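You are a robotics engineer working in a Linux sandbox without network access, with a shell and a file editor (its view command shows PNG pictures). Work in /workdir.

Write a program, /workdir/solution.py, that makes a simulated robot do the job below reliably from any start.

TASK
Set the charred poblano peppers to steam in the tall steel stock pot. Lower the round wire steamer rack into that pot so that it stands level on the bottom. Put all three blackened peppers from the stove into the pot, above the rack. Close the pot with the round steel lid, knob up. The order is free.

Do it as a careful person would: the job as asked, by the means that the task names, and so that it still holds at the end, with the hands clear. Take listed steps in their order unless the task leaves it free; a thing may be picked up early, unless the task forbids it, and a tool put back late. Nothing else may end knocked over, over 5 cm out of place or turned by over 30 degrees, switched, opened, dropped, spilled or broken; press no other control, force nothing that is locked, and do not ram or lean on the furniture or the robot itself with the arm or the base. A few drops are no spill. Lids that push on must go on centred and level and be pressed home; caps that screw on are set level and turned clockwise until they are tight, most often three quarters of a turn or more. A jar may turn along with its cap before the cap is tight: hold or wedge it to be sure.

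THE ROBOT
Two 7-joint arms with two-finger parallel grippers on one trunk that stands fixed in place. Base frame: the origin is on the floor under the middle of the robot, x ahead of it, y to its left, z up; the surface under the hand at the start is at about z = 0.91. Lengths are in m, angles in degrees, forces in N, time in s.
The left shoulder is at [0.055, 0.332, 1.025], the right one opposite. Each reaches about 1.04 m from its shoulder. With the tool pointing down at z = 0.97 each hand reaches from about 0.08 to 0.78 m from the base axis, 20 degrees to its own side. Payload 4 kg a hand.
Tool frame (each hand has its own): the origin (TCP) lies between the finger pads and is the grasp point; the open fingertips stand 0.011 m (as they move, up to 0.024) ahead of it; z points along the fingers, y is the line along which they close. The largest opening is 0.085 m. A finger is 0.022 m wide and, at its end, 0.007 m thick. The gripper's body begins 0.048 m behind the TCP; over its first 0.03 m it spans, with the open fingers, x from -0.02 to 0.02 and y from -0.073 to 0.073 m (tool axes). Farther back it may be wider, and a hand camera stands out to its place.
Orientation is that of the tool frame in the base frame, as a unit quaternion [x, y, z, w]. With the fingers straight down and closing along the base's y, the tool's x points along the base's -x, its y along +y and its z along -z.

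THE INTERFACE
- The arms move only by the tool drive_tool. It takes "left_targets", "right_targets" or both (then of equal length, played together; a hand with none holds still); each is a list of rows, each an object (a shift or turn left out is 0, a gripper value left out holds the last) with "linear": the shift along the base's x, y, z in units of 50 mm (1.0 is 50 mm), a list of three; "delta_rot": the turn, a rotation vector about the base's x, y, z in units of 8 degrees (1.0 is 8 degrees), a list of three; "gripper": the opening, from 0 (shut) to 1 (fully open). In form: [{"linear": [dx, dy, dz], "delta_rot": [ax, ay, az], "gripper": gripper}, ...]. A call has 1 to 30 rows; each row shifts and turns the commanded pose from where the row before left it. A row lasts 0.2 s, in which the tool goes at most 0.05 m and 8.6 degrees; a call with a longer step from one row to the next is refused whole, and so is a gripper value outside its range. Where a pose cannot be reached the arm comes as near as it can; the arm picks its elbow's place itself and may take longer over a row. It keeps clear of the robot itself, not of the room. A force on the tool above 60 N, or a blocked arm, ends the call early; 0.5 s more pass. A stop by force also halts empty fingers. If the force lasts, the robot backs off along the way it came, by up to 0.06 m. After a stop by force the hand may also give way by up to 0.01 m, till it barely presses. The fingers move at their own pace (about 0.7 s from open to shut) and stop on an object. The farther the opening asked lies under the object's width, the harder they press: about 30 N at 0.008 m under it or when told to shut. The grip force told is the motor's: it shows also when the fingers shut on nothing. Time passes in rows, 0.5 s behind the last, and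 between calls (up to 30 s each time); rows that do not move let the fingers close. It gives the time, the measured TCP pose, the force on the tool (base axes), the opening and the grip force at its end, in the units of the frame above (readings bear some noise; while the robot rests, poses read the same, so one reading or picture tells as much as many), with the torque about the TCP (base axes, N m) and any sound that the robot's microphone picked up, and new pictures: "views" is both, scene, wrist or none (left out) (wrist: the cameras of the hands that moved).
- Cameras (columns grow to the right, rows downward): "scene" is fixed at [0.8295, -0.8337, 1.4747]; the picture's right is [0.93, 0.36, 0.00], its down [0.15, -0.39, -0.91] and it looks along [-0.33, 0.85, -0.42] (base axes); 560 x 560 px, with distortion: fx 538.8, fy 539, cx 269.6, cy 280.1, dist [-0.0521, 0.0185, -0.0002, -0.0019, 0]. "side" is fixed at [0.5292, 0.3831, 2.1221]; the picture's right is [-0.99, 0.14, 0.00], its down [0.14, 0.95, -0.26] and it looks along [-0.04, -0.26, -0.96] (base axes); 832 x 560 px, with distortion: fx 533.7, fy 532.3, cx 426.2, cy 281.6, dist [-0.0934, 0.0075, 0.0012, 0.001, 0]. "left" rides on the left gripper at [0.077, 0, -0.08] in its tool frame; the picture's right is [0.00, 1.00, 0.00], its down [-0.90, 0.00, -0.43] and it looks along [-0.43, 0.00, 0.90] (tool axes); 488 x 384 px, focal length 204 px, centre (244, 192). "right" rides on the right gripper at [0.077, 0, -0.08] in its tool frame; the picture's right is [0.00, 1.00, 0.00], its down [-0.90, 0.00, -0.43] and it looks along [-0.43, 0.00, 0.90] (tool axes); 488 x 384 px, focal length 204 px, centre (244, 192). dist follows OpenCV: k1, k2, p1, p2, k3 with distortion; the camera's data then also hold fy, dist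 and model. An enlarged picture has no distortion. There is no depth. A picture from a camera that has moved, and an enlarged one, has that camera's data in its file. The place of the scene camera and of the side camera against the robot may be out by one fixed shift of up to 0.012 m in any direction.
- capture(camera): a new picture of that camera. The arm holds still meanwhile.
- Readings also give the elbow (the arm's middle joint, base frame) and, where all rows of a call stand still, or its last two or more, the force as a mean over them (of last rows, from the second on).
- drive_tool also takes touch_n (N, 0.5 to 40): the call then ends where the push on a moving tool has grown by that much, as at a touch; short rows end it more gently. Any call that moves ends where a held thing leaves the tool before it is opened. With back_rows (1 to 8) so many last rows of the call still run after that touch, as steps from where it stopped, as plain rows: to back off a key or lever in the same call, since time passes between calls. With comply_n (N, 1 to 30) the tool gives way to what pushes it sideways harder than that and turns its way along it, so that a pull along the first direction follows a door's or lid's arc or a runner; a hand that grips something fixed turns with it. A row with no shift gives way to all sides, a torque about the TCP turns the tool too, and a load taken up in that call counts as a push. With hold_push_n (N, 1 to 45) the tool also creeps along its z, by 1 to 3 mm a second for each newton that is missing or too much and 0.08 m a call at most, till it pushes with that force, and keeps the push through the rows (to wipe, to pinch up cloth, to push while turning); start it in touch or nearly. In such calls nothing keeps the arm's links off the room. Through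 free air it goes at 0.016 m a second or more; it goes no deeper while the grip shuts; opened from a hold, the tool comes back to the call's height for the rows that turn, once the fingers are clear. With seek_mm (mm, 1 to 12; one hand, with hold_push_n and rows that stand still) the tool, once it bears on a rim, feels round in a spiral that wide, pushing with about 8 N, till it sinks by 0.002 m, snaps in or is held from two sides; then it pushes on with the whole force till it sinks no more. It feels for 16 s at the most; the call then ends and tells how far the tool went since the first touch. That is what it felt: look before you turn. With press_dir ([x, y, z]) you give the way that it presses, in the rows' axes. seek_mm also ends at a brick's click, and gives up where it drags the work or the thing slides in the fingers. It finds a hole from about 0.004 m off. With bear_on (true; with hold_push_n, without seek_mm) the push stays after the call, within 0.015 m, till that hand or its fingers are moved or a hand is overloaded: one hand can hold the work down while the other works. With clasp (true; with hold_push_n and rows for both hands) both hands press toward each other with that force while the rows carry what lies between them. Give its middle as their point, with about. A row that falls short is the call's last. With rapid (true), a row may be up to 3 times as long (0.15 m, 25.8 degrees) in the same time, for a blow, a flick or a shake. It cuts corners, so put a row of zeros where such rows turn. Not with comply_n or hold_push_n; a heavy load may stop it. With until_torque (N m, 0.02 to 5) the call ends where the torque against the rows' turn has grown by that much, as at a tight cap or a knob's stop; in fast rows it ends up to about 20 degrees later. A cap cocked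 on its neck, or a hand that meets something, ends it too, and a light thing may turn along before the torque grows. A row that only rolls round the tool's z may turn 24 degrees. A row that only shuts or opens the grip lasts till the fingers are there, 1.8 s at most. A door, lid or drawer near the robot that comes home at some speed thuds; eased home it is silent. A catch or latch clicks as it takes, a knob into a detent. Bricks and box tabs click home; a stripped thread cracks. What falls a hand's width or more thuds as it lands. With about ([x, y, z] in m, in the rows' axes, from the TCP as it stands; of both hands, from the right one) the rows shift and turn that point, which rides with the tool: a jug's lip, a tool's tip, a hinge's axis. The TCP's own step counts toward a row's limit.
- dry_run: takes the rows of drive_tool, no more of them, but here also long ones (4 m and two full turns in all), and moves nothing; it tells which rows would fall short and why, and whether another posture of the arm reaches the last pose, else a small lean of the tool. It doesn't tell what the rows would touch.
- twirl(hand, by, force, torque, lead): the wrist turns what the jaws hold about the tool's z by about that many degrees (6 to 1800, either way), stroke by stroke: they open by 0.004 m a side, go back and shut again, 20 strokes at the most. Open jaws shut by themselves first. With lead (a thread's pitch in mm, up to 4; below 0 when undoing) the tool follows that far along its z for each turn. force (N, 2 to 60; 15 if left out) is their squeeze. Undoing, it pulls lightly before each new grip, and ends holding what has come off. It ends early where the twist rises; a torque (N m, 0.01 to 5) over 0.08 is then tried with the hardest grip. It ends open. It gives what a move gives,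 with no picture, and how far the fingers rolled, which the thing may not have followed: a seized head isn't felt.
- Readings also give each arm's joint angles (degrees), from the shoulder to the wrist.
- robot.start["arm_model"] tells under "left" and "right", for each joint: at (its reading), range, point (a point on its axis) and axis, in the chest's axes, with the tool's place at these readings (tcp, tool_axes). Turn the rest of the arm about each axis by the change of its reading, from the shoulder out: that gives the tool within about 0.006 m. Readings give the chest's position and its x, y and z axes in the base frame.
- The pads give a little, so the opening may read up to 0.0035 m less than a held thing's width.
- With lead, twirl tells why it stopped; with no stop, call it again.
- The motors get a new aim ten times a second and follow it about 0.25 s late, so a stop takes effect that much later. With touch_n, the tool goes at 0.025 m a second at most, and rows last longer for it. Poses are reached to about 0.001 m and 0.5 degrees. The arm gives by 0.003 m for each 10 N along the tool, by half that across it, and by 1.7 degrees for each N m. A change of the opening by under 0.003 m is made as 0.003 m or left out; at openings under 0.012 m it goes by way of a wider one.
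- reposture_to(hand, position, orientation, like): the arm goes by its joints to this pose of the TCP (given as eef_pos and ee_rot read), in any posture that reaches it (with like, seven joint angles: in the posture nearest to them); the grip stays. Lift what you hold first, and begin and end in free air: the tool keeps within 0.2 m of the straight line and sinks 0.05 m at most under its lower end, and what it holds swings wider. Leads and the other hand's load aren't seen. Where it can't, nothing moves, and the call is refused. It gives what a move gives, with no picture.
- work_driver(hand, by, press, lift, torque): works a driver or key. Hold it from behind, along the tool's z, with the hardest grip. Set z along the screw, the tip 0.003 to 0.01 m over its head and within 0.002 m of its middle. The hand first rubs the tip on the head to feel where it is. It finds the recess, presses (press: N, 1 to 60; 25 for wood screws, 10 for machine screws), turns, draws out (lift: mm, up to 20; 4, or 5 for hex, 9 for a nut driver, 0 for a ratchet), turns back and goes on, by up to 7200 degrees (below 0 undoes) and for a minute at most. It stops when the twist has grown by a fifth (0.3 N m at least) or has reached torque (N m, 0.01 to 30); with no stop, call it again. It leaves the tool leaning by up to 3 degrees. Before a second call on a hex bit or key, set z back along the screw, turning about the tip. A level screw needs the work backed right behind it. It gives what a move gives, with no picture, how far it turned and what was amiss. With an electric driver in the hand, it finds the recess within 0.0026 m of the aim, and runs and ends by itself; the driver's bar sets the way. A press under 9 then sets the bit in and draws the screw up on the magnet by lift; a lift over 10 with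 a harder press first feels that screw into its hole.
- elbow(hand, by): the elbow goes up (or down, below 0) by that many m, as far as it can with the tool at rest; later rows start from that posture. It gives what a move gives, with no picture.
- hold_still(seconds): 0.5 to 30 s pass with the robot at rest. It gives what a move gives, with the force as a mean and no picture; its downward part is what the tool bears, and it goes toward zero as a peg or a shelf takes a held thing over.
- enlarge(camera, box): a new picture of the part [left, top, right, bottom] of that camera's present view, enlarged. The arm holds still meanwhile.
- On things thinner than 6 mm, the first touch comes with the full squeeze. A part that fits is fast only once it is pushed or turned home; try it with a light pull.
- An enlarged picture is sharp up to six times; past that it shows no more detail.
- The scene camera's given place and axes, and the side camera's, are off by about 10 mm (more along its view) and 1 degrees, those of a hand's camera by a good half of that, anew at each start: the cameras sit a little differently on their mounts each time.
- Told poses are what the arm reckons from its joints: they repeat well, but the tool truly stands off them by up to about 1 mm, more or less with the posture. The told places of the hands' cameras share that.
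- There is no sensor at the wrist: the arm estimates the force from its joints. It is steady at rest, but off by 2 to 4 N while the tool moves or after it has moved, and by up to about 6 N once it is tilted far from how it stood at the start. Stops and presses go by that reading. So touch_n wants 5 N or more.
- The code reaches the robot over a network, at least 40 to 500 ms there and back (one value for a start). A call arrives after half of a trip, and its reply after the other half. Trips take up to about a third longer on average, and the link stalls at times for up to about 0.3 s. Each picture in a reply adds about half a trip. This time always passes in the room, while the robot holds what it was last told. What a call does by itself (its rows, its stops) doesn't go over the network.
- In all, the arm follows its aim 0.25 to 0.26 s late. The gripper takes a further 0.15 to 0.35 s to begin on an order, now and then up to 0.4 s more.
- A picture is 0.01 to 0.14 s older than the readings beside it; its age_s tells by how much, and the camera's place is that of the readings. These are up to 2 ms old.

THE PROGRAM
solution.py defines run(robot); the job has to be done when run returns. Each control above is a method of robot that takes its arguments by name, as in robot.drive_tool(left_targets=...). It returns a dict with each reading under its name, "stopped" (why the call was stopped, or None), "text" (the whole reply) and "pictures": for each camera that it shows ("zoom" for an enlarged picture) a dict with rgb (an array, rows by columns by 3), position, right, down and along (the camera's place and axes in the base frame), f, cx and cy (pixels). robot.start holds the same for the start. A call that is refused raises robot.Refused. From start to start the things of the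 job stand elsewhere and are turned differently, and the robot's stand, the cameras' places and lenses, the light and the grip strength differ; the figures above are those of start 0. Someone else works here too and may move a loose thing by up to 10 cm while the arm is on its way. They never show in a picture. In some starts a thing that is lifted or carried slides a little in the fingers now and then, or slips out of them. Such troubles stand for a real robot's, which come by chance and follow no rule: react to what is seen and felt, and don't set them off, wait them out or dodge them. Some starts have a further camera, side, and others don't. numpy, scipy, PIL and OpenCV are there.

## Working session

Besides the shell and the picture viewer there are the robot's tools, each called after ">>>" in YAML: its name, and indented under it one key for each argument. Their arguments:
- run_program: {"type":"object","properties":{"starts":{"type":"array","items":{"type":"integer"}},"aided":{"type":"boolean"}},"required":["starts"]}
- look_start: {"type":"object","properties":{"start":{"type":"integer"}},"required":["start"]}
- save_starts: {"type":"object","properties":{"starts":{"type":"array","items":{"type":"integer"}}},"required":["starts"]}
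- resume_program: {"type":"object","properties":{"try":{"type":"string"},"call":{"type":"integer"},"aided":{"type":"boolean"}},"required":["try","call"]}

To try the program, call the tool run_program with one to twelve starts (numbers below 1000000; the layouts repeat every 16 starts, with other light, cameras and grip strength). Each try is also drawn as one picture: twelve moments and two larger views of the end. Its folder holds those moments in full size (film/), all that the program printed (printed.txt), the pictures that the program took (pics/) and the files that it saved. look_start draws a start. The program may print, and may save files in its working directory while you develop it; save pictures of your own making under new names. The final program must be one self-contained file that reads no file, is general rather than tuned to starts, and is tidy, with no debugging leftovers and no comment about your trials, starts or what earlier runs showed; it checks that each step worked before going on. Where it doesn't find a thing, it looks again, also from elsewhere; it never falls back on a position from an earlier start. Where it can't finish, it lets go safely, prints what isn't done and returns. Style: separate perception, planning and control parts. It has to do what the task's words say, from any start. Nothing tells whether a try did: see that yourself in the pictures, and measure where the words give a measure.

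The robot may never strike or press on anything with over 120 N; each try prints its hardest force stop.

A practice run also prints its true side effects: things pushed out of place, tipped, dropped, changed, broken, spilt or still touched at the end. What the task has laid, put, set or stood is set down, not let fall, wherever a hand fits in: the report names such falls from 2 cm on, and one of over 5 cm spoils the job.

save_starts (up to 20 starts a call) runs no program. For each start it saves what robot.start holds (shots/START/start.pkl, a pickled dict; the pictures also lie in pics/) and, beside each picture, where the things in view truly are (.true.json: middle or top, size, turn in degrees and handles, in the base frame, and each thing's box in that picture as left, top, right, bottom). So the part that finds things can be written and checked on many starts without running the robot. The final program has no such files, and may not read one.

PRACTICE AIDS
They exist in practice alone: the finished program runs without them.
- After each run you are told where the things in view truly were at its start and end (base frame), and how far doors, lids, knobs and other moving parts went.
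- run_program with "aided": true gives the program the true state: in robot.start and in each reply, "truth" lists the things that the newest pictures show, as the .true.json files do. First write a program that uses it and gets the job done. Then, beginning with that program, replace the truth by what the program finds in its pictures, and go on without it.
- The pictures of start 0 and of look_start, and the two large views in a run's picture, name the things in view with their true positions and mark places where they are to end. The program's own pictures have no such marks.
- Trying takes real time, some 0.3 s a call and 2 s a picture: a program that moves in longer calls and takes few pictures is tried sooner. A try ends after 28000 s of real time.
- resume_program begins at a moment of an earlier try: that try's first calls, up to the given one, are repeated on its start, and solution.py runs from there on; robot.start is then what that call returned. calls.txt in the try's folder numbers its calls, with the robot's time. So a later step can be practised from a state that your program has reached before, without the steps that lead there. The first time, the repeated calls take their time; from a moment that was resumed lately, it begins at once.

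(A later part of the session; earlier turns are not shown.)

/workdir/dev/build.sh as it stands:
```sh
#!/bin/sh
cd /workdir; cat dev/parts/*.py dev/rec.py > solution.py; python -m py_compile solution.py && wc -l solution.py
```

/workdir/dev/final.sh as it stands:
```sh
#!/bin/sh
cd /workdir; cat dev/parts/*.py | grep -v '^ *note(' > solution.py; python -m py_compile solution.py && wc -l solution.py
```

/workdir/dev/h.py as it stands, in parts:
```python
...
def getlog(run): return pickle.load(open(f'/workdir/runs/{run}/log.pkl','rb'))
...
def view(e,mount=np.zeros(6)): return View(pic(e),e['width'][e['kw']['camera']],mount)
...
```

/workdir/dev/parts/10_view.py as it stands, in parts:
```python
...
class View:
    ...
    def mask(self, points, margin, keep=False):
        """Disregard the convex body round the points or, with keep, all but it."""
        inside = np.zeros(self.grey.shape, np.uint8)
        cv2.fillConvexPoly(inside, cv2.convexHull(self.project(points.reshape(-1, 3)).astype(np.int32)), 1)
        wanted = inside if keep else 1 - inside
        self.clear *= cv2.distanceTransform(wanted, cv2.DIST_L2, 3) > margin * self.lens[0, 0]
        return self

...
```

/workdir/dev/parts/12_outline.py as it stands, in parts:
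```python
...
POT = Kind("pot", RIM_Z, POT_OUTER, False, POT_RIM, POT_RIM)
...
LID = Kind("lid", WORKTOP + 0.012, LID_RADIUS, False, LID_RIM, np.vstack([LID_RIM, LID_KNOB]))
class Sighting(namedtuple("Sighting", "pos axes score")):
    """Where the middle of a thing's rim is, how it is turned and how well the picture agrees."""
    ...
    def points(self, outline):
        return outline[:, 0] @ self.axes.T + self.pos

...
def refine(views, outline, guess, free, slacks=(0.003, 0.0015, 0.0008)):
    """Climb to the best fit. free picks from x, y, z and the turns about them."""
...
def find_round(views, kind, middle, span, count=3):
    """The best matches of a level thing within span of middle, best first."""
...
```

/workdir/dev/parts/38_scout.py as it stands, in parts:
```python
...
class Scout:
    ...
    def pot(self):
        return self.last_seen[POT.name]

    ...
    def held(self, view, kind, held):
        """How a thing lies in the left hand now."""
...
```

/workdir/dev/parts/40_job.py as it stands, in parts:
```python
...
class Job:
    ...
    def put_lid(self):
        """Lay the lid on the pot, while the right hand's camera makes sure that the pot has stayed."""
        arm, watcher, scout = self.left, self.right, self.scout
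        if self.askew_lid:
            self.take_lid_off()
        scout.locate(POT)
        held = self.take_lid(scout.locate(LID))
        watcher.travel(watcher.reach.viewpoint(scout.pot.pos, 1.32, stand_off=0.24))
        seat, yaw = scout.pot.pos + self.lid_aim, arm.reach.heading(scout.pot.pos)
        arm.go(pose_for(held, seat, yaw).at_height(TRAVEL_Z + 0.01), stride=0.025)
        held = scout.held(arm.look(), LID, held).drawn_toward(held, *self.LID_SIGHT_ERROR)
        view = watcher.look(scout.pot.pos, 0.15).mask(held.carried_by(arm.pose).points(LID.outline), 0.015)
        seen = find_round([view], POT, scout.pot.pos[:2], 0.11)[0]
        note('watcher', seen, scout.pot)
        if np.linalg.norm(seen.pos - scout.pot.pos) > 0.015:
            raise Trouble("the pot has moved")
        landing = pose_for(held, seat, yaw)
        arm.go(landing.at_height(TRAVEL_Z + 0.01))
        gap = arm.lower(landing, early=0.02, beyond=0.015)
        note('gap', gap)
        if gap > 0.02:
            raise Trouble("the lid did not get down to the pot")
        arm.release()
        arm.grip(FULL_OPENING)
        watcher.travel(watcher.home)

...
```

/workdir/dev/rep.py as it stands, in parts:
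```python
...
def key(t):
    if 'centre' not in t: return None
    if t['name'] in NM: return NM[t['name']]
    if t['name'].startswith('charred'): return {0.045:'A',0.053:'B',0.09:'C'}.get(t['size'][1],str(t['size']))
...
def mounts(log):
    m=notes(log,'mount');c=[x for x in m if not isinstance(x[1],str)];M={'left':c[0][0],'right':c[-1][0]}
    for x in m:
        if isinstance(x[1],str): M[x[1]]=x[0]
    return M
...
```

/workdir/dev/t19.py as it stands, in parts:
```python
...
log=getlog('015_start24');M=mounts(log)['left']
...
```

```bash
cd /workdir/dev; cp final_v1.py ../solution.py; python rep.py 022_start107:38:80 | cut -c1-190; python - <<'E'
from rep import *
for e in getlog('022_start107'):
    if 'n' in e and 39<=e['n']<=48:
        r=e['reply'];T={key(t):t for t in r.get('truth') or [] if key(t)}
        print(e['n'],e['call'],'t%.0f'%e['clock'],'tcp',r.get('left_eef_pos'),'elbow',r.get('left_elbow'),'F',r.get('left_force'),'pot',T.get('pot',{}).get('centre'))
E
```

```text
== 022_start107
   40 inspect pot S([0.4948 0.052  1.1032] tilt 0.0 yaw 0 sc 0.80)
   42 inspect rack S([0.8305 0.2696 0.9506] tilt 0.0 yaw 91 sc 0.74)
   42 grasp cost 2.8178 pose P([0.8304 0.2756 0.954 ] -89 [14. 16.]) opening 0.0510 width 0.0450 spread 0.0065
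   46 hover S([0.8322 0.269  0.9492] tilt 0.6 yaw 90 sc 0.77) S([0.8305 0.2696 0.949 ] tilt 0.0 yaw 91 sc 0.74)
   48   truth rack [0.833 0.271 0.932] yaw -88.0 tilt 1
   48 width 0.0432 26.9000 0.0450
   49   truth rack [0.832 0.27  0.939] yaw -88.0 tilt 1
   52 STOP ['lower', 'take_rack'] stopped in row 10 (left hand): the force on the tool changed by as muc [0.8253 0.2713 0.9518] [ 1.  -0.5  1. ]
   52   truth rack [0.831 0.271 0.932] yaw -11.0 tilt 1
   52 turn gap P([0.8253 0.2713 0.9518] -12 [14.5 16.4]) P([0.8246 0.2709 0.954 ] -12 [14. 16.])
   56 inspect rack S([0.8314 0.2703 0.9501] tilt 0.0 yaw 170 sc 0.76)
   56 grasp cost 0.3929 pose P([0.8314 0.2703 0.954 ] -10 [18.  0.]) opening 0.0510 width 0.0450 spread 0.0065
   60 hover S([0.8329 0.2701 0.9488] tilt 0.5 yaw 169 sc 0.80) S([0.8314 0.2703 0.949 ] tilt 0.0 yaw 170 sc 0.76)
   62 width 0.0446 27.1000 0.0450
   63   truth rack [0.841 0.269 1.189] yaw -11.0 tilt 26
   64   truth rack [0.494 0.052 1.177] yaw -32.0 tilt 0
   65 in hand S([0.4964 0.0518 1.1944] tilt 0.2 yaw 147 sc 0.72) S([0.4948 0.052  1.195 ] tilt 0.0 yaw 148 sc 0.76)
   65 pot S([0.4953 0.052  1.102 ] tilt 0.0 yaw 0 sc 0.55) S([0.4948 0.052  1.102 ] tilt 0.0 yaw 0 sc 0.80)
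   65 landing P([0.4937 0.0523 0.9596] -32 [18.2 -0. ])
   66   truth rack [0.493 0.052 1.157] yaw -32.0 tilt 0
   67   truth rack [0.493 0.052 1.01 ] yaw -32.0 tilt 0
   68   truth rack [0.493 0.052 0.951] yaw -32.0 tilt 0
   69 STOP ['lower', 'put_rack'] stopped in row 12 (left hand): the force on the tool changed by as muc [0.4938 0.0512 0.96  ] [-1.2  0.   1.6]
   69   truth rack [0.494 0.052 0.936] yaw -32.0 tilt 0
   69 gap 0.0004
   75 inspect pot S([0.4947 0.0521 1.1015] tilt 0.0 yaw 0 sc 0.81)
   76 rack in pot S([0.495  0.0522 0.954 ] tilt 0.0 yaw 148 sc 0.59) 0.5311
   79 inspect pot S([0.4933 0.0515 1.1016] tilt 0.0 yaw 0 sc 0.79)
39 drive_tool t86 tcp [0.4496, 0.0802, 1.2126] elbow [0.147, 0.315, 1.436] F [1.0, -0.5, 1.0] pot [0.494, 0.052, 1.008]
40 enlarge t86 tcp None elbow None F None pot [0.494, 0.052, 1.008]
41 drive_tool t92 tcp [0.7415, 0.275, 1.1445] elbow [0.3131, 0.336, 1.3609] F [-0.6, -0.3, 2.1] pot [0.494, 0.052, 1.008]
42 enlarge t92 tcp None elbow None F None pot [0.494, 0.052, 1.008]
43 drive_tool t95 tcp [0.7413, 0.2746, 1.1446] elbow [0.3131, 0.336, 1.3609] F [-0.6, -0.4, 1.9] pot [0.494, 0.052, 1.008]
44 drive_tool t101 tcp [0.8167, 0.2871, 1.1391] elbow [0.3141, 0.423, 1.347] F [2.2, -0.3, 1.4] pot [0.494, 0.052, 1.008]
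45 drive_tool t107 tcp [0.8167, 0.2869, 0.9989] elbow [0.42, 0.389, 1.2337] F [-1.2, -0.9, 2.6] pot [0.494, 0.052, 1.008]
46 capture t107 tcp None elbow None F None pot [0.494, 0.052, 1.008]
47 drive_tool t112 tcp [0.8311, 0.2752, 0.9521] elbow [0.4318, 0.3852, 1.2131] F [-0.2, -1.3, 2.0] pot [0.494, 0.052, 1.008]
48 drive_tool t114 tcp [0.8315, 0.2757, 0.9521] elbow [0.4328, 0.3839, 1.213] F [0.3, -0.3, 2.4] pot [0.494, 0.052, 1.008]
```

```bash
cd /workdir/dev; cat > t28.py <<'E'
from rep import *
rows=[]
for d in sorted(glob.glob('../runs/01[4678]*')):
    run=d.split('/')[-1];log=getlog(run)
    for i,e in enumerate(log):
        if e.get('note')=='watcher':
            M=mounts(log[:i]);pot=Sighting(**e['v'][1]);held=Sighting(**[x for x in log[:i] if x.get('note')=='in hand'][-1]['v'][0])
            V=view(log[i-1],M['right']).mask(held.points(LID.outline),0.015)
            F=find_round([V],POT,pot.pos[:2],0.11,5)
            D=[(np.linalg.norm(f.pos-pot.pos)*1000,f.score) for f in F]
            near=refine([V],POT.rim,pot,(0,1),(0.0015,0.0008))
            far=max([s for dd,s in D if dd>15],default=0)
            rows.append((D[0][0],D[0][1],far,near.score,np.linalg.norm(near.pos-pot.pos)*1000))
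            if D[0][0]>7 or D[0][1]-far<0.08: print(run,np.round(rows[-1],2))
print(len(rows));print(np.percentile(rows,[0,10,50,90,100],axis=0).round(2))
E
python t28.py
```

```text
014_start23 [11.02  0.26  0.15  0.31  3.6 ]
014_start26 [8.82 0.23 0.17 0.29 1.1 ]
016_start30 [9.09 0.24 0.14 0.26 2.5 ]
016_start35 [7.57 0.28 0.16 0.28 0.81]
016_start38 [9.07 0.27 0.15 0.26 0.81]
017_start37 [3.16 0.26 0.18 0.26 3.14]
017_start41 [9.06 0.22 0.15 0.28 2.77]
017_start44 [8.69 0.28 0.16 0.31 1.38]
018_start36 [6.33 0.22 0.18 0.27 2.43]
018_start47 [8.05 0.23 0.16 0.25 1.02]
018_start54 [10.09  0.31  0.16  0.3   2.86]
37
[[ 0.24  0.22  0.11  0.19  0.27]
 [ 0.85  0.24  0.12  0.25  0.79]
 [ 3.16  0.27  0.16  0.28  1.84]
 [ 9.07  0.3   0.18  0.31  3.34]
 [11.02  0.33  0.21  0.33  6.86]]
```

```bash
cd /workdir/dev; sed -i 's/if np.linalg.norm(seen.pos - scout.pot.pos) > 0.015:/if np.linalg.norm(seen.pos - scout.pot.pos) > 0.018:/' parts/40_job.py; ./final.sh; diff final_v1.py ../solution.py; cp ../solution.py final_v2.py
```

```text
1322 solution.py
1276c1276
<         if np.linalg.norm(seen.pos - scout.pot.pos) > 0.015:
---
>         if np.linalg.norm(seen.pos - scout.pot.pos) > 0.018:
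```

>>> run_program:
  starts: [112,113,114,115,2004,2005,2006,2007,2008,2009,2010,2011]

```text
start 112: the program ran to its end; ended at 604 s after 319 calls; force stops 0; side effects: none; picture: runs/023_start112/film.png
truly, at the start (base frame, m): steamer rack middle [0.73, 0.27, 0.931], turned -90.0 degrees; tamale pot top [0.5, 0.07, 0.917], turned 0.0 degrees; charred poblano pepper middle [0.551, -0.247, 0.968], turned 70.0 degrees; tamale pot middle [0.5, 0.07, 1.008], turned 0.0 degrees; charred poblano pepper middle [0.613, -0.215, 0.964], turned 73.0 degrees; charred poblano pepper middle [0.585, -0.334, 0.972], turned -144.0 degrees; tamale pot lid middle [0.449, 0.434, 0.942], turned 178.0 degrees; burner cap middle [0.55, -0.275, 0.93], turned -90.0 degrees; left rear burner knob middle [0.314, -0.255, 0.832], turned to 128.0 degrees (shut 0.0, open 170.0); oven dial middle [0.314, -0.45, 0.832], turned to 0.0 degrees (shut 0.0, open 270.0); burner grate middle [0.665, -0.275, 0.93], turned -90.0 degrees; left front burner knob middle [0.314, -0.145, 0.832], turned to 128.0 degrees (shut 0.0, open 170.0); burner cap middle [0.55, -0.625, 0.93], turned -90.0 degrees; top drawer middle [0.528, 0.165, 0.78], slid to 0.0 (shut 0.0, open 0.475); spoon rest middle [0.703, -0.458, 0.924], turned -1.0 degrees; right rear burner knob middle [0.314, -0.645, 0.832], turned to 128.0 degrees (shut 0.0, open 170.0)
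truly, at the end (base frame, m): steamer rack middle [0.498, 0.07, 0.936], turned -31.0 degrees; tamale pot top [0.5, 0.07, 0.917], turned 0.0 degrees; charred poblano pepper middle [0.468, 0.111, 0.973], turned -41.0 degrees; tamale pot middle [0.5, 0.07, 1.008], turned 0.0 degrees; charred poblano pepper middle [0.478, 0.02, 0.974], turned 50.0 degrees; charred poblano pepper middle [0.533, 0.071, 0.991], turned 127.0 degrees; tamale pot lid middle [0.501, 0.07, 1.126], turned 133.0 degrees; burner cap middle [0.55, -0.275, 0.93], turned -90.0 degrees; burner cap middle [0.55, -0.625, 0.93], turned -90.0 degrees; burner grate middle [0.665, -0.275, 0.93], turned -90.0 degrees; oven dial middle [0.314, -0.45, 0.832], turned to 0.0 degrees (shut 0.0, open 270.0); left rear burner knob middle [0.314, -0.255, 0.832], turned to 128.0 degrees (shut 0.0, open 170.0); spoon rest middle [0.703, -0.458, 0.924], turned -1.0 degrees; burner grate middle [0.665, -0.625, 0.93], turned -90.0 degrees
truly, parts that move: left rear burner knob turns from 0 (shut) to 170 (open) degrees: 128 at the start, 128 to 128 on the way, 128 at the end; oven dial turns from 0 (shut) to 270 (open) degrees: 0 at the start, 0 to 0 on the way, 0 at the end; left front burner knob turns from 0 (shut) to 170 (open) degrees: 128 at the start, 128 to 128 on the way, 128 at the end; top drawer slides from 0 (shut) to 475 (open) mm: 0 at the start, 0 to 0 on the way, 0 at the end; right rear burner knob turns from 0 (shut) to 170 (open) degrees: 128 at the start, 128 to 128 on the way, 128 at the end; dial turns from 0 (shut) to 355 (open) degrees: 0 at the start, 0 to 0 on the way, 0 at the end
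The peppers lie on the rack in the pot, and the lid is on.

start 113: the program ran to its end; ended at 575 s after 338 calls; force stops 0; side effects: none; picture: runs/023_start113/film.png
truly, at the start (base frame, m): steamer rack middle [0.809, 0.208, 0.931], turned 88.0 degrees; tamale pot top [0.498, 0.065, 0.917], turned 76.0 degrees; charred poblano pepper middle [0.601, -0.297, 0.968], turned 70.0 degrees; tamale pot middle [0.498, 0.065, 1.008], turned 76.0 degrees; charred poblano pepper middle [0.663, -0.265, 0.964], turned 73.0 degrees; charred poblano pepper middle [0.635, -0.384, 0.972], turned -144.0 degrees; tamale pot lid middle [0.451, 0.419, 0.942], turned -95.0 degrees; left rear burner knob middle [0.364, -0.305, 0.832], turned to 128.0 degrees (shut 0.0, open 170.0); burner cap middle [0.6, -0.325, 0.93], turned -90.0 degrees; left front burner knob middle [0.364, -0.195, 0.832], turned to 128.0 degrees (shut 0.0, open 170.0); oven dial middle [0.364, -0.5, 0.832], turned to 0.0 degrees (shut 0.0, open 270.0); burner grate middle [0.715, -0.325, 0.93], turned -90.0 degrees; tongs middle [0.457, 0.722, 0.927], turned 0.0 degrees
truly, at the end (base frame, m): steamer rack middle [0.498, 0.064, 0.936], turned 149.0 degrees; tamale pot top [0.498, 0.065, 0.917], turned 76.0 degrees; charred poblano pepper middle [0.451, 0.045, 0.973], turned 1.0 degrees; tamale pot middle [0.498, 0.065, 1.008], turned 76.0 degrees; charred poblano pepper middle [0.505, 0.111, 0.974], turned 30.0 degrees; charred poblano pepper middle [0.526, 0.054, 0.993], turned -154.0 degrees; tamale pot lid middle [0.498, 0.064, 1.126], turned -135.0 degrees; burner cap middle [0.6, -0.325, 0.93], turned -90.0 degrees; burner grate middle [0.715, -0.325, 0.93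], turned -90.0 degrees; tongs middle [0.457, 0.722, 0.927], turned 0.0 degrees; burner cap middle [0.6, -0.675, 0.93], turned -90.0 degrees; left front burner knob middle [0.364, -0.195, 0.832], turned to 128.0 degrees (shut 0.0, open 170.0)
truly, parts that move: left rear burner knob turns from 0 (shut) to 170 (open) degrees: 128 at the start, 128 to 128 on the way, 128 at the end; left front burner knob turns from 0 (shut) to 170 (open) degrees: 128 at the start, 128 to 128 on the way, 128 at the end; oven dial turns from 0 (shut) to 270 (open) degrees: 0 at the start, 0 to 0 on the way, 0 at the end; top drawer slides from 0 (shut) to 475 (open) mm: 0 at the start, 0 to 0 on the way, 0 at the end; dial turns from 0 (shut) to 355 (open) degrees: 0 at the start, 0 to 0 on the way, 0 at the end
The peppers lie on the rack in the pot, and the lid is on.

start 114: the program ran to its end; ended at 539 s after 324 calls; force stops 0; side effects: none; picture: runs/023_start114/film.png
truly, at the start (base frame, m): steamer rack middle [0.73, 0.22, 0.931], turned -90.0 degrees; tamale pot top [0.5, 0.02, 0.917], turned 0.0 degrees; charred poblano pepper middle [0.551, -0.297, 0.968], turned 70.0 degrees; tamale pot middle [0.5, 0.02, 1.008], turned 0.0 degrees; charred poblano pepper middle [0.613, -0.265, 0.964], turned 73.0 degrees; charred poblano pepper middle [0.585, -0.384, 0.972], turned -144.0 degrees; tamale pot lid middle [0.44, 0.323, 0.942], turned -154.0 degrees; burner cap middle [0.55, -0.325, 0.93], turned -90.0 degrees; left rear burner knob middle [0.314, -0.305, 0.832], turned to 128.0 degrees (shut 0.0, open 170.0); left front burner knob middle [0.314, -0.195, 0.832], turned to 128.0 degrees (shut 0.0, open 170.0); oven dial middle [0.314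, -0.5, 0.832], turned to 0.0 degrees (shut 0.0, open 270.0); burner grate middle [0.665, -0.325, 0.93], turned -90.0 degrees; burner cap middle [0.55, -0.675, 0.93], turned -90.0 degrees; tongs middle [0.407, 0.722, 0.927], turned 0.0 degrees; top drawer middle [0.528, 0.115, 0.78], slid to 0.0 (shut 0.0, open 0.475); spoon rest middle [0.703, -0.508, 0.924], turned -1.0 degrees
truly, at the end (base frame, m): steamer rack middle [0.499, 0.021, 0.936], turned 145.0 degrees; tamale pot top [0.5, 0.02, 0.917], turned 0.0 degrees; charred poblano pepper middle [0.486, -0.027, 0.973], turned 58.0 degrees; tamale pot middle [0.5, 0.02, 1.008], turned 0.0 degrees; charred poblano pepper middle [0.472, 0.053, 0.974], turned 85.0 degrees; charred poblano pepper middle [0.527, 0.021, 0.996], turned -152.0 degrees; tamale pot lid middle [0.5, 0.021, 1.126], turned 171.0 degrees; burner cap middle [0.55, -0.325, 0.93], turned -90.0 degrees; burner grate middle [0.665, -0.325, 0.93], turned -90.0 degrees; left rear burner knob middle [0.314, -0.305, 0.832], turned to 128.0 degrees (shut 0.0, open 170.0); burner cap middle [0.55, -0.675, 0.93], turned -90.0 degrees; tongs middle [0.407, 0.722, 0.927], turned 0.0 degrees; spoon rest middle [0.703, -0.508, 0.924], turned -1.0 degrees; left front burner knob middle [0.314, -0.195, 0.832], turned to 128.0 degrees (shut 0.0, open 170.0); raw poblano pepper middle [0.705, 0.639, 0.942], turned -170.0 degrees
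truly, parts that move: left rear burner knob turns from 0 (shut) to 170 (open) degrees: 128 at the start, 128 to 128 on the way, 128 at the end; left front burner knob turns from 0 (shut) to 170 (open) degrees: 128 at the start, 128 to 128 on the way, 128 at the end; oven dial turns from 0 (shut) to 270 (open) degrees: 0 at the start, 0 to 0 on the way, 0 at the end; top drawer slides from 0 (shut) to 475 (open) mm: 0 at the start, 0 to 0 on the way, 0 at the end; dial turns from 0 (shut) to 355 (open) degrees: 0 at the start, 0 to 0 on the way, 0 at the end
The peppers lie on the rack in the pot, and the lid is on.

start 115: the program ran to its end; ended at 565 s after 325 calls; force stops 0; side effects: none; picture: runs/023_start115/film.png
truly, at the start (base frame, m): steamer rack middle [0.78, 0.17, 0.931], turned -90.0 degrees; tamale pot top [0.55, -0.03, 0.917], turned 0.0 degrees; charred poblano pepper middle [0.601, -0.347, 0.968], turned 70.0 degrees; tamale pot middle [0.55, -0.03, 1.008], turned 0.0 degrees; charred poblano pepper middle [0.663, -0.315, 0.964], turned 73.0 degrees; charred poblano pepper middle [0.635, -0.434, 0.972], turned -144.0 degrees; tamale pot lid middle [0.507, 0.282, 0.942], turned 161.0 degrees; left rear burner knob middle [0.364, -0.355, 0.832], turned to 128.0 degrees (shut 0.0, open 170.0); burner cap middle [0.6, -0.375, 0.93], turned -90.0 degrees; left front burner knob middle [0.364, -0.245, 0.832], turned to 128.0 degrees (shut 0.0, open 170.0); oven dial middle [0.364, -0.55, 0.832], turned to 0.0 degrees (shut 0.0, open 270.0); burner grate middle [0.715, -0.375, 0.93], turned -90.0 degrees; tongs middle [0.457, 0.672, 0.927], turned 0.0 degrees
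truly, at the end (base frame, m): steamer rack middle [0.548, -0.03, 0.936], turned -36.0 degrees; tamale pot top [0.55, -0.03, 0.917], turned 0.0 degrees; charred poblano pepper middle [0.509, -0.049, 0.973], turned -3.0 degrees; tamale pot middle [0.55, -0.03, 1.008], turned 0.0 degrees; charred poblano pepper middle [0.561, 0.007, 0.974], turned -70.0 degrees; charred poblano pepper middle [0.583, -0.054, 0.995], turned 177.0 degrees; tamale pot lid middle [0.551, -0.03, 1.126], turned 133.0 degrees; burner cap middle [0.6, -0.375, 0.93], turned -90.0 degrees; left rear burner knob middle [0.364, -0.355, 0.832], turned to 128.0 degrees (shut 0.0, open 170.0); tongs middle [0.457, 0.672, 0.927], turned 0.0 degrees; oven dial middle [0.364, -0.55, 0.832], turned to 0.0 degrees (shut 0.0, open 270.0); burner grate middle [0.715, -0.375, 0.93], turned -90.0 degrees; left front burner knob middle [0.364, -0.245, 0.832], turned to 128.0 degrees (shut 0.0, open 170.0)
truly, parts that move: left rear burner knob turns from 0 (shut) to 170 (open) degrees: 128 at the start, 128 to 128 on the way, 128 at the end; left front burner knob turns from 0 (shut) to 170 (open) degrees: 128 at the start, 128 to 128 on the way, 128 at the end; oven dial turns from 0 (shut) to 270 (open) degrees: 0 at the start, 0 to 0 on the way, 0 at the end; dial turns from 0 (shut) to 355 (open) degrees: 0 at the start, 0 to 0 on the way, 0 at the end; top drawer slides from 0 (shut) to 475 (open) mm: 0 at the start, 0 to 0 on the way, 0 at the end; second drawer slides from 0 (shut) to 475 (open) mm: 0 at the start, 0 to 0 on the way, 0 at the end
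The peppers lie on the rack in the pot, and the lid is on.

start 2004: the program ran to its end; ended at 507 s after 320 calls; force stops 0; side effects: none; picture: runs/023_start2004/film.png
truly, at the start (base frame, m): steamer rack middle [0.716, 0.31, 0.931], turned -108.0 degrees; tamale pot top [0.55, 0.02, 0.917], turned 0.0 degrees; charred poblano pepper middle [0.601, -0.297, 0.968], turned 70.0 degrees; tamale pot middle [0.55, 0.02, 1.008], turned 0.0 degrees; charred poblano pepper middle [0.663, -0.265, 0.964], turned 73.0 degrees; charred poblano pepper middle [0.635, -0.384, 0.972], turned -144.0 degrees; tamale pot lid middle [0.436, 0.372, 0.942], turned -85.0 degrees; left rear burner knob middle [0.364, -0.305, 0.832], turned to 128.0 degrees (shut 0.0, open 170.0); burner cap middle [0.6, -0.325, 0.93], turned -90.0 degrees; left front burner knob middle [0.364, -0.195, 0.832], turned to 128.0 degrees (shut 0.0, open 170.0); oven dial middle [0.364, -0.5, 0.832], turned to 0.0 degrees (shut 0.0, open 270.0); burner grate middle [0.715, -0.325, 0.93], turned -90.0 degrees; tongs middle [0.457, 0.722, 0.927], turned 0.0 degrees
truly, at the end (base frame, m): steamer rack middle [0.55, 0.02, 0.936], turned 148.0 degrees; tamale pot top [0.55, 0.02, 0.917], turned 0.0 degrees; charred poblano pepper middle [0.517, -0.012, 0.973], turned 19.0 degrees; tamale pot middle [0.55, 0.02, 1.008], turned 0.0 degrees; charred poblano pepper middle [0.536, 0.056, 0.974], turned -36.0 degrees; charred poblano pepper middle [0.591, 0.015, 0.992], turned 143.0 degrees; tamale pot lid middle [0.549, 0.019, 1.126], turned -128.0 degrees; burner cap middle [0.6, -0.325, 0.93], turned -90.0 degrees; left rear burner knob middle [0.364, -0.305, 0.832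], turned to 128.0 degrees (shut 0.0, open 170.0); burner grate middle [0.715, -0.325, 0.93], turned -90.0 degrees; tongs middle [0.457, 0.722, 0.927], turned 0.0 degrees; burner cap middle [0.6, -0.675, 0.93], turned -90.0 degrees; left front burner knob middle [0.364, -0.195, 0.832], turned to 128.0 degrees (shut 0.0, open 170.0)
truly, parts that move: left rear burner knob turns from 0 (shut) to 170 (open) degrees: 128 at the start, 128 to 128 on the way, 128 at the end; left front burner knob turns from 0 (shut) to 170 (open) degrees: 128 at the start, 128 to 128 on the way, 128 at the end; oven dial turns from 0 (shut) to 270 (open) degrees: 0 at the start, 0 to 0 on the way, 0 at the end; top drawer slides from 0 (shut) to 475 (open) mm: 0 at the start, 0 to 0 on the way, 0 at the end; dial turns from 0 (shut) to 355 (open) degrees: 0 at the start, 0 to 0 on the way, 0 at the end
The peppers lie on the rack in the pot, and the lid is on.

start 2005: the program ran to its end; ended at 564 s after 321 calls; force stops 0; side effects: none; picture: runs/023_start2005/film.png
truly, at the start (base frame, m): steamer rack middle [0.83, 0.27, 0.931], turned -90.0 degrees; tamale pot top [0.514, 0.054, 0.917], turned -14.0 degrees; charred poblano pepper middle [0.651, -0.247, 0.968], turned 70.0 degrees; tamale pot middle [0.514, 0.054, 1.008], turned -14.0 degrees; charred poblano pepper middle [0.713, -0.215, 0.964], turned 73.0 degrees; charred poblano pepper middle [0.685, -0.334, 0.972], turned -144.0 degrees; tamale pot lid middle [0.547, 0.422, 0.942], turned 176.0 degrees; left rear burner knob middle [0.414, -0.255, 0.832], turned to 128.0 degrees (shut 0.0, open 170.0); oven dial middle [0.414, -0.45, 0.832], turned to 0.0 degrees (shut 0.0, open 270.0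); burner cap middle [0.65, -0.275, 0.93], turned -90.0 degrees; left front burner knob middle [0.414, -0.145, 0.832], turned to 128.0 degrees (shut 0.0, open 170.0); right rear burner knob middle [0.414, -0.645, 0.832], turned to 128.0 degrees (shut 0.0, open 170.0); burner grate middle [0.765, -0.275, 0.93], turned -90.0 degrees; burner cap middle [0.65, -0.625, 0.93], turned -90.0 degrees
truly, at the end (base frame, m): steamer rack middle [0.516, 0.054, 0.936], turned -32.0 degrees; tamale pot top [0.514, 0.054, 0.917], turned -14.0 degrees; charred poblano pepper middle [0.488, 0.014, 0.973], turned 57.0 degrees; tamale pot middle [0.514, 0.054, 1.008], turned -14.0 degrees; charred poblano pepper middle [0.492, 0.094, 0.974], turned -14.0 degrees; charred poblano pepper middle [0.553, 0.049, 0.99], turned 123.0 degrees; tamale pot lid middle [0.514, 0.054, 1.126], turned 136.0 degrees; burner cap middle [0.65, -0.275, 0.93], turned -90.0 degrees; burner cap middle [0.65, -0.625, 0.93], turned -90.0 degrees; right rear burner knob middle [0.414, -0.645, 0.832], turned to 128.0 degrees (shut 0.0, open 170.0)
truly, parts that move: left rear burner knob turns from 0 (shut) to 170 (open) degrees: 128 at the start, 128 to 128 on the way, 128 at the end; oven dial turns from 0 (shut) to 270 (open) degrees: 0 at the start, 0 to 0 on the way, 0 at the end; left front burner knob turns from 0 (shut) to 170 (open) degrees: 128 at the start, 128 to 128 on the way, 128 at the end; right rear burner knob turns from 0 (shut) to 170 (open) degrees: 128 at the start, 128 to 128 on the way, 128 at the end; top drawer slides from 0 (shut) to 475 (open) mm: 0 at the start, 0 to 0 on the way, 0 at the end; dial turns from 0 (shut) to 355 (open) degrees: 0 at the start, 0 to 0 on the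 way, 0 at the end
The peppers lie on the rack in the pot, and the lid is on.

start 2006: the program ran to its end; ended at 598 s after 360 calls; force stops 0; side effects: none; picture: runs/023_start2006/film.png
truly, at the start (base frame, m): steamer rack middle [0.747, 0.311, 0.931], turned 169.0 degrees; tamale pot top [0.586, -0.034, 0.917], turned -153.0 degrees; charred poblano pepper middle [0.601, -0.347, 0.968], turned 70.0 degrees; tamale pot middle [0.586, -0.034, 1.008], turned -153.0 degrees; charred poblano pepper middle [0.663, -0.315, 0.964], turned 73.0 degrees; charred poblano pepper middle [0.635, -0.434, 0.972], turned -144.0 degrees; tamale pot lid middle [0.439, 0.296, 0.942], turned 5.0 degrees; left rear burner knob middle [0.364, -0.355, 0.832], turned to 128.0 degrees (shut 0.0, open 170.0); burner cap middle [0.6, -0.375, 0.93], turned -90.0 degrees; left front burner knob middle [0.364, -0.245, 0.832], turned to 128.0 degrees (shut 0.0, open 170.0); oven dial middle [0.364, -0.55, 0.832], turned to 0.0 degrees (shut 0.0, open 270.0); burner grate middle [0.715, -0.375, 0.93], turned -90.0 degrees; tongs middle [0.457, 0.672, 0.927], turned 0.0 degrees
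truly, at the end (base frame, m): steamer rack middle [0.584, -0.034, 0.936], turned 146.0 degrees; tamale pot top [0.586, -0.034, 0.917], turned -153.0 degrees; charred poblano pepper middle [0.612, -0.068, 0.973], turned 109.0 degrees; tamale pot middle [0.586, -0.034, 1.008], turned -153.0 degrees; charred poblano pepper middle [0.55, -0.03, 0.974], turned 51.0 degrees; charred poblano pepper middle [0.605, 0.0, 0.995], turned -165.0 degrees; tamale pot lid middle [0.586, -0.033, 1.126], turned -16.0 degrees; burner cap middle [0.6, -0.375, 0.93], turned -90.0 degrees; tongs middle [0.457, 0.672, 0.927], turned 0.0 degrees; burner grate middle [0.715, -0.375, 0.93], turned -90.0 degrees; left front burner knob middle [0.364, -0.245, 0.832], turned to 128.0 degrees (shut 0.0, open 170.0)
truly, parts that move: left rear burner knob turns from 0 (shut) to 170 (open) degrees: 128 at the start, 128 to 128 on the way, 128 at the end; left front burner knob turns from 0 (shut) to 170 (open) degrees: 128 at the start, 128 to 128 on the way, 128 at the end; oven dial turns from 0 (shut) to 270 (open) degrees: 0 at the start, 0 to 0 on the way, 0 at the end; dial turns from 0 (shut) to 355 (open) degrees: 0 at the start, 0 to 0 on the way, 0 at the end; top drawer slides from 0 (shut) to 475 (open) mm: 0 at the start, 0 to 0 on the way, 0 at the end; kitchen scale tare button slides from 0 (shut) to 2 (open) mm: -0 at the start, -0 to -0 on the way, -0 at the end
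Looking again, as the thing to take has moved.
Looking again, as the left arm stopped: stopped in row 8 (left hand): the held thing left the tool; the commanded pose is now the measured one.
The peppers lie on the rack in the pot, and the lid is on.

start 2007: the program ran to its end; ended at 543 s after 321 calls; force stops 0; side effects: none; picture: runs/023_start2007/film.png
truly, at the start (base frame, m): steamer rack middle [0.73, 0.22, 0.931], turned -90.0 degrees; tamale pot top [0.5, 0.02, 0.917], turned 0.0 degrees; charred poblano pepper middle [0.551, -0.297, 0.968], turned 70.0 degrees; tamale pot middle [0.5, 0.02, 1.008], turned 0.0 degrees; charred poblano pepper middle [0.613, -0.265, 0.964], turned 73.0 degrees; charred poblano pepper middle [0.585, -0.384, 0.972], turned -144.0 degrees; tamale pot lid middle [0.438, 0.35, 0.942], turned -84.0 degrees; burner cap middle [0.55, -0.325, 0.93], turned -90.0 degrees; left rear burner knob middle [0.314, -0.305, 0.832], turned to 128.0 degrees (shut 0.0, open 170.0); left front burner knob middle [0.314, -0.195, 0.832], turned to 128.0 degrees (shut 0.0, open 170.0); oven dial middle [0.314, -0.5, 0.832], turned to 0.0 degrees (shut 0.0, open 270.0); burner grate middle [0.665, -0.325, 0.93], turned -90.0 degrees; burner cap middle [0.55, -0.675, 0.93], turned -90.0 degrees; tongs middle [0.407, 0.722, 0.927], turned 0.0 degrees; top drawer middle [0.528, 0.115, 0.78], slid to 0.0 (shut 0.0, open 0.475); spoon rest middle [0.703, -0.508, 0.924], turned -1.0 degrees
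truly, at the end (base frame, m): steamer rack middle [0.501, 0.024, 0.936], turned -36.0 degrees; tamale pot top [0.5, 0.02, 0.917], turned 0.0 degrees; charred poblano pepper middle [0.458, 0.013, 0.973], turned -2.0 degrees; tamale pot middle [0.5, 0.02, 1.008], turned 0.0 degrees; charred poblano pepper middle [0.552, 0.024, 0.974], turned 67.0 degrees; charred poblano pepper middle [0.488, 0.065, 0.987], turned -170.0 degrees; tamale pot lid middle [0.501, 0.02, 1.126], turned -122.0 degrees; burner cap middle [0.55, -0.325, 0.93], turned -90.0 degrees; burner grate middle [0.665, -0.325, 0.93], turned -90.0 degrees; left rear burner knob middle [0.314, -0.305, 0.832], turned to 128.0 degrees (shut 0.0, open 170.0); burner cap middle [0.55, -0.675, 0.93], turned -90.0 degrees; tongs middle [0.407, 0.722, 0.927], turned 0.0 degrees; spoon rest middle [0.703, -0.508, 0.924], turned -1.0 degrees; left front burner knob middle [0.314, -0.195, 0.832], turned to 128.0 degrees (shut 0.0, open 170.0); burner grate middle [0.665, -0.675, 0.93], turned -90.0 degrees
truly, parts that move: left rear burner knob turns from 0 (shut) to 170 (open) degrees: 128 at the start, 128 to 128 on the way, 128 at the end; left front burner knob turns from 0 (shut) to 170 (open) degrees: 128 at the start, 128 to 128 on the way, 128 at the end; oven dial turns from 0 (shut) to 270 (open) degrees: 0 at the start, 0 to 0 on the way, 0 at the end; top drawer slides from 0 (shut) to 475 (open) mm: 0 at the start, 0 to 0 on the way, 0 at the end; dial turns from 0 (shut) to 355 (open) degrees: 0 at the start, 0 to 0 on the way, 0 at the end; second drawer slides from 0 (shut) to 475 (open) mm: 0 at the start, 0 to 0 on the way, 0 at the end
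The peppers lie on the rack in the pot, and the lid is on.

start 2008: the program ran to its end; ended at 508 s after 303 calls; force stops 0; side effects: none; picture: runs/023_start2008/film.png
truly, at the start (base frame, m): steamer rack middle [0.831, 0.185, 0.931], turned 179.0 degrees; tamale pot top [0.551, -0.031, 0.918], turned -179.0 degrees; charred poblano pepper middle [0.651, -0.297, 0.968], turned 70.0 degrees; tamale pot middle [0.551, -0.03, 1.009], turned -179.0 degrees; charred poblano pepper middle [0.713, -0.265, 0.964], turned 73.0 degrees; charred poblano pepper middle [0.685, -0.384, 0.972], turned -144.0 degrees; tamale pot lid middle [0.543, 0.345, 0.942], turned -154.0 degrees; left rear burner knob middle [0.414, -0.305, 0.832], turned to 128.0 degrees (shut 0.0, open 170.0); left front burner knob middle [0.414, -0.195, 0.832], turned to 128.0 degrees (shut 0.0, open 170.0); burner cap middle [0.65, -0.325, 0.93], turned -90.0 degrees; oven dial middle [0.414, -0.5, 0.832], turned to 0.0 degrees (shut 0.0, open 270.0); burner grate middle [0.765, -0.325, 0.93], turned -90.0 degrees
truly, at the end (base frame, m): steamer rack middle [0.548, -0.031, 0.937], turned 145.0 degrees; tamale pot top [0.551, -0.031, 0.918], turned -179.0 degrees; charred poblano pepper middle [0.536, 0.02, 0.973], turned -49.0 degrees; tamale pot middle [0.551, -0.03, 1.009], turned -179.0 degrees; charred poblano pepper middle [0.508, -0.063, 0.975], turned 35.0 degrees; charred poblano pepper middle [0.577, -0.047, 0.993], turned 108.0 degrees; tamale pot lid middle [0.551, -0.031, 1.128], turned 169.0 degrees; burner cap middle [0.65, -0.325, 0.93], turned -90.0 degrees; oven dial middle [0.414, -0.5, 0.832], turned to 0.0 degrees (shut 0.0, open 270.0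); left rear burner knob middle [0.414, -0.305, 0.832], turned to 128.0 degrees (shut 0.0, open 170.0); tongs middle [0.507, 0.722, 0.927], turned 0.0 degrees; left front burner knob middle [0.414, -0.195, 0.832], turned to 128.0 degrees (shut 0.0, open 170.0); burner cap middle [0.65, -0.675, 0.93], turned -90.0 degrees; burner grate middle [0.765, -0.325, 0.93], turned -90.0 degrees
truly, parts that move: left rear burner knob turns from 0 (shut) to 170 (open) degrees: 128 at the start, 128 to 128 on the way, 128 at the end; left front burner knob turns from 0 (shut) to 170 (open) degrees: 128 at the start, 128 to 128 on the way, 128 at the end; oven dial turns from 0 (shut) to 270 (open) degrees: 0 at the start, 0 to 0 on the way, 0 at the end; top drawer slides from 0 (shut) to 475 (open) mm: 0 at the start, 0 to 0 on the way, 0 at the end; dial turns from 0 (shut) to 355 (open) degrees: 0 at the start, 0 to 0 on the way, 0 at the end
The peppers lie on the rack in the pot, and the lid is on.

start 2009: the program ran to its end; ended at 524 s after 316 calls; force stops 0; side effects: none; picture: runs/023_start2009/film.png
truly, at the start (base frame, m): steamer rack middle [0.78, 0.17, 0.931], turned -90.0 degrees; tamale pot top [0.55, -0.03, 0.917], turned 0.0 degrees; charred poblano pepper middle [0.601, -0.347, 0.968], turned 70.0 degrees; tamale pot middle [0.55, -0.03, 1.008], turned 0.0 degrees; charred poblano pepper middle [0.663, -0.315, 0.964], turned 73.0 degrees; charred poblano pepper middle [0.635, -0.434, 0.972], turned -144.0 degrees; tamale pot lid middle [0.472, 0.3, 0.942], turned -62.0 degrees; left rear burner knob middle [0.364, -0.355, 0.832], turned to 128.0 degrees (shut 0.0, open 170.0); burner cap middle [0.6, -0.375, 0.93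], turned -90.0 degrees; left front burner knob middle [0.364, -0.245, 0.832], turned to 128.0 degrees (shut 0.0, open 170.0); oven dial middle [0.364, -0.55, 0.832], turned to 0.0 degrees (shut 0.0, open 270.0); burner grate middle [0.715, -0.375, 0.93], turned -90.0 degrees; tongs middle [0.457, 0.672, 0.927], turned 0.0 degrees
truly, at the end (base frame, m): steamer rack middle [0.549, -0.029, 0.936], turned -36.0 degrees; tamale pot top [0.55, -0.03, 0.917], turned 0.0 degrees; charred poblano pepper middle [0.545, -0.076, 0.973], turned 60.0 degrees; tamale pot middle [0.55, -0.03, 1.008], turned 0.0 degrees; charred poblano pepper middle [0.51, -0.005, 0.974], turned -14.0 degrees; charred poblano pepper middle [0.572, -0.008, 0.993], turned 163.0 degrees; tamale pot lid middle [0.551, -0.031, 1.126], turned -95.0 degrees; burner cap middle [0.6, -0.375, 0.93], turned -90.0 degrees; left rear burner knob middle [0.364, -0.355, 0.832], turned to 128.0 degrees (shut 0.0, open 170.0); tongs middle [0.457, 0.672, 0.927], turned 0.0 degrees; burner grate middle [0.715, -0.375, 0.93], turned -90.0 degrees; oven dial middle [0.364, -0.55, 0.832], turned to 0.0 degrees (shut 0.0, open 270.0); left front burner knob middle [0.364, -0.245, 0.832], turned to 128.0 degrees (shut 0.0, open 170.0)
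truly, parts that move: left rear burner knob turns from 0 (shut) to 170 (open) degrees: 128 at the start, 128 to 128 on the way, 128 at the end; left front burner knob turns from 0 (shut) to 170 (open) degrees: 128 at the start, 128 to 128 on the way, 128 at the end; oven dial turns from 0 (shut) to 270 (open) degrees: 0 at the start, 0 to 0 on the way, 0 at the end; dial turns from 0 (shut) to 355 (open) degrees: 0 at the start, 0 to 0 on the way, 0 at the end; top drawer slides from 0 (shut) to 475 (open) mm: 0 at the start, 0 to 0 on the way, 0 at the end; second drawer slides from 0 (shut) to 475 (open) mm: 0 at the start, 0 to 0 on the way, 0 at the end
The peppers lie on the rack in the pot, and the lid is on.

start 2010: the program ran to its end; ended at 625 s after 326 calls; force stops 0; side effects: chile broken; picture: runs/023_start2010/film.png
truly, at the start (base frame, m): steamer rack middle [0.767, 0.232, 0.931], turned 86.0 degrees; tamale pot top [0.55, -0.03, 0.917], turned 0.0 degrees; charred poblano pepper middle [0.601, -0.347, 0.968], turned 70.0 degrees; tamale pot middle [0.55, -0.03, 1.008], turned 0.0 degrees; charred poblano pepper middle [0.663, -0.315, 0.964], turned 73.0 degrees; charred poblano pepper middle [0.635, -0.434, 0.972], turned -144.0 degrees; tamale pot lid middle [0.462, 0.343, 0.942], turned -5.0 degrees; left rear burner knob middle [0.364, -0.355, 0.832], turned to 128.0 degrees (shut 0.0, open 170.0); burner cap middle [0.6, -0.375, 0.93], turned -90.0 degrees; left front burner knob middle [0.364, -0.245, 0.832], turned to 128.0 degrees (shut 0.0, open 170.0); oven dial middle [0.364, -0.55, 0.832], turned to 0.0 degrees (shut 0.0, open 270.0); burner grate middle [0.715, -0.375, 0.93], turned -90.0 degrees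; tongs middle [0.457, 0.672, 0.927], turned 0.0 degrees
truly, at the end (base frame, m): steamer rack middle [0.55, -0.03, 0.936], turned 144.0 degrees; tamale pot top [0.55, -0.03, 0.917], turned 0.0 degrees; charred poblano pepper middle [0.512, -0.047, 0.973], turned 4.0 degrees; tamale pot middle [0.55, -0.03, 1.008], turned 0.0 degrees; charred poblano pepper middle [0.554, 0.013, 0.974], turned -55.0 degrees; charred poblano pepper middle [0.583, -0.039, 0.997], turned 169.0 degrees; tamale pot lid middle [0.551, -0.03, 1.126], turned -44.0 degrees; burner cap middle [0.6, -0.375, 0.93], turned -90.0 degrees; left rear burner knob middle [0.364, -0.355, 0.832], turned to 128.0 degrees (shut 0.0, open 170.0); tongs middle [0.457, 0.672, 0.927], turned 0.0 degrees; oven dial middle [0.364, -0.55, 0.832], turned to 0.0 degrees (shut 0.0, open 270.0); burner grate middle [0.715, -0.375, 0.93], turned -90.0 degrees; left front burner knob middle [0.364, -0.245, 0.832], turned to 128.0 degrees (shut 0.0, open 170.0)
truly, parts that move: left rear burner knob turns from 0 (shut) to 170 (open) degrees: 128 at the start, 128 to 128 on the way, 128 at the end; left front burner knob turns from 0 (shut) to 170 (open) degrees: 128 at the start, 128 to 128 on the way, 128 at the end; oven dial turns from 0 (shut) to 270 (open) degrees: 0 at the start, 0 to 0 on the way, 0 at the end; dial turns from 0 (shut) to 355 (open) degrees: 0 at the start, 0 to 0 on the way, 0 at the end; top drawer slides from 0 (shut) to 475 (open) mm: 0 at the start, 0 to 0 on the way, 0 at the end; second drawer slides from 0 (shut) to 475 (open) mm: 0 at the start, 0 to 0 on the way, 0 at the end
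The peppers lie on the rack in the pot, and the lid is on.

start 2011: the program ran to its end; ended at 610 s after 342 calls; force stops 0; side effects: chile broken; picture: runs/023_start2011/film.png
truly, at the start (base frame, m): steamer rack middle [0.83, 0.27, 0.931], turned -90.0 degrees; tamale pot top [0.494, 0.052, 0.917], turned 87.0 degrees; charred poblano pepper middle [0.651, -0.247, 0.968], turned 70.0 degrees; tamale pot middle [0.494, 0.052, 1.008], turned 87.0 degrees; charred poblano pepper middle [0.713, -0.215, 0.964], turned 73.0 degrees; charred poblano pepper middle [0.685, -0.334, 0.972], turned -144.0 degrees; tamale pot lid middle [0.499, 0.411, 0.942], turned -15.0 degrees; left rear burner knob middle [0.414, -0.255, 0.832], turned to 128.0 degrees (shut 0.0, open 170.0); oven dial middle [0.414, -0.45, 0.832], turned to 0.0 degrees (shut 0.0, open 270.0); burner cap middle [0.65, -0.275, 0.93], turned -90.0 degrees; left front burner knob middle [0.414, -0.145, 0.832], turned to 128.0 degrees (shut 0.0, open 170.0); right rear burner knob middle [0.414, -0.645, 0.832], turned to 128.0 degrees (shut 0.0, open 170.0); burner grate middle [0.765, -0.275, 0.93], turned -90.0 degrees; burner cap middle [0.65, -0.625, 0.93], turned -90.0 degrees
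truly, at the end (base frame, m): steamer rack middle [0.495, 0.051, 0.936], turned -33.0 degrees; tamale pot top [0.494, 0.052, 0.917], turned 87.0 degrees; charred poblano pepper middle [0.495, 0.008, 0.973], turned 75.0 degrees; tamale pot middle [0.494, 0.052, 1.008], turned 87.0 degrees; charred poblano pepper middle [0.457, 0.072, 0.974], turned 19.0 degrees; charred poblano pepper middle [0.53, 0.066, 0.992], turned 139.0 degrees; tamale pot lid middle [0.494, 0.052, 1.126], turned -57.0 degrees; oven dial middle [0.414, -0.45, 0.832], turned to 0.0 degrees (shut 0.0, open 270.0); burner cap middle [0.65, -0.275, 0.93], turned -90.0 degrees; left rear burner knob middle [0.414, -0.255, 0.832], turned to 128.0 degrees (shut 0.0, open 170.0); burner cap middle [0.65, -0.625, 0.93], turned -90.0 degrees; right rear burner knob middle [0.414, -0.645, 0.832], turned to 128.0 degrees (shut 0.0, open 170.0)
truly, parts that move: left rear burner knob turns from 0 (shut) to 170 (open) degrees: 128 at the start, 128 to 128 on the way, 128 at the end; oven dial turns from 0 (shut) to 270 (open) degrees: 0 at the start, 0 to 0 on the way, 0 at the end; left front burner knob turns from 0 (shut) to 170 (open) degrees: 128 at the start, 128 to 128 on the way, 128 at the end; right rear burner knob turns from 0 (shut) to 170 (open) degrees: 128 at the start, 128 to 128 on the way, 128 at the end; top drawer slides from 0 (shut) to 475 (open) mm: 0 at the start, 0 to 0 on the way, 0 at the end; dial turns from 0 (shut) to 355 (open) degrees: 0 at the start, 0 to 0 on the way, 0 at the end
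The peppers lie on the rack in the pot, and the lid is on.
```

```bash
cd /workdir/dev; ./build.sh; for s in 2010 2011; do cat ../runs/023_start$s/printed.txt; done
```

```text
1391 solution.py
The peppers lie on the rack in the pot, and the lid is on.
The peppers lie on the rack in the pot, and the lid is on.
```

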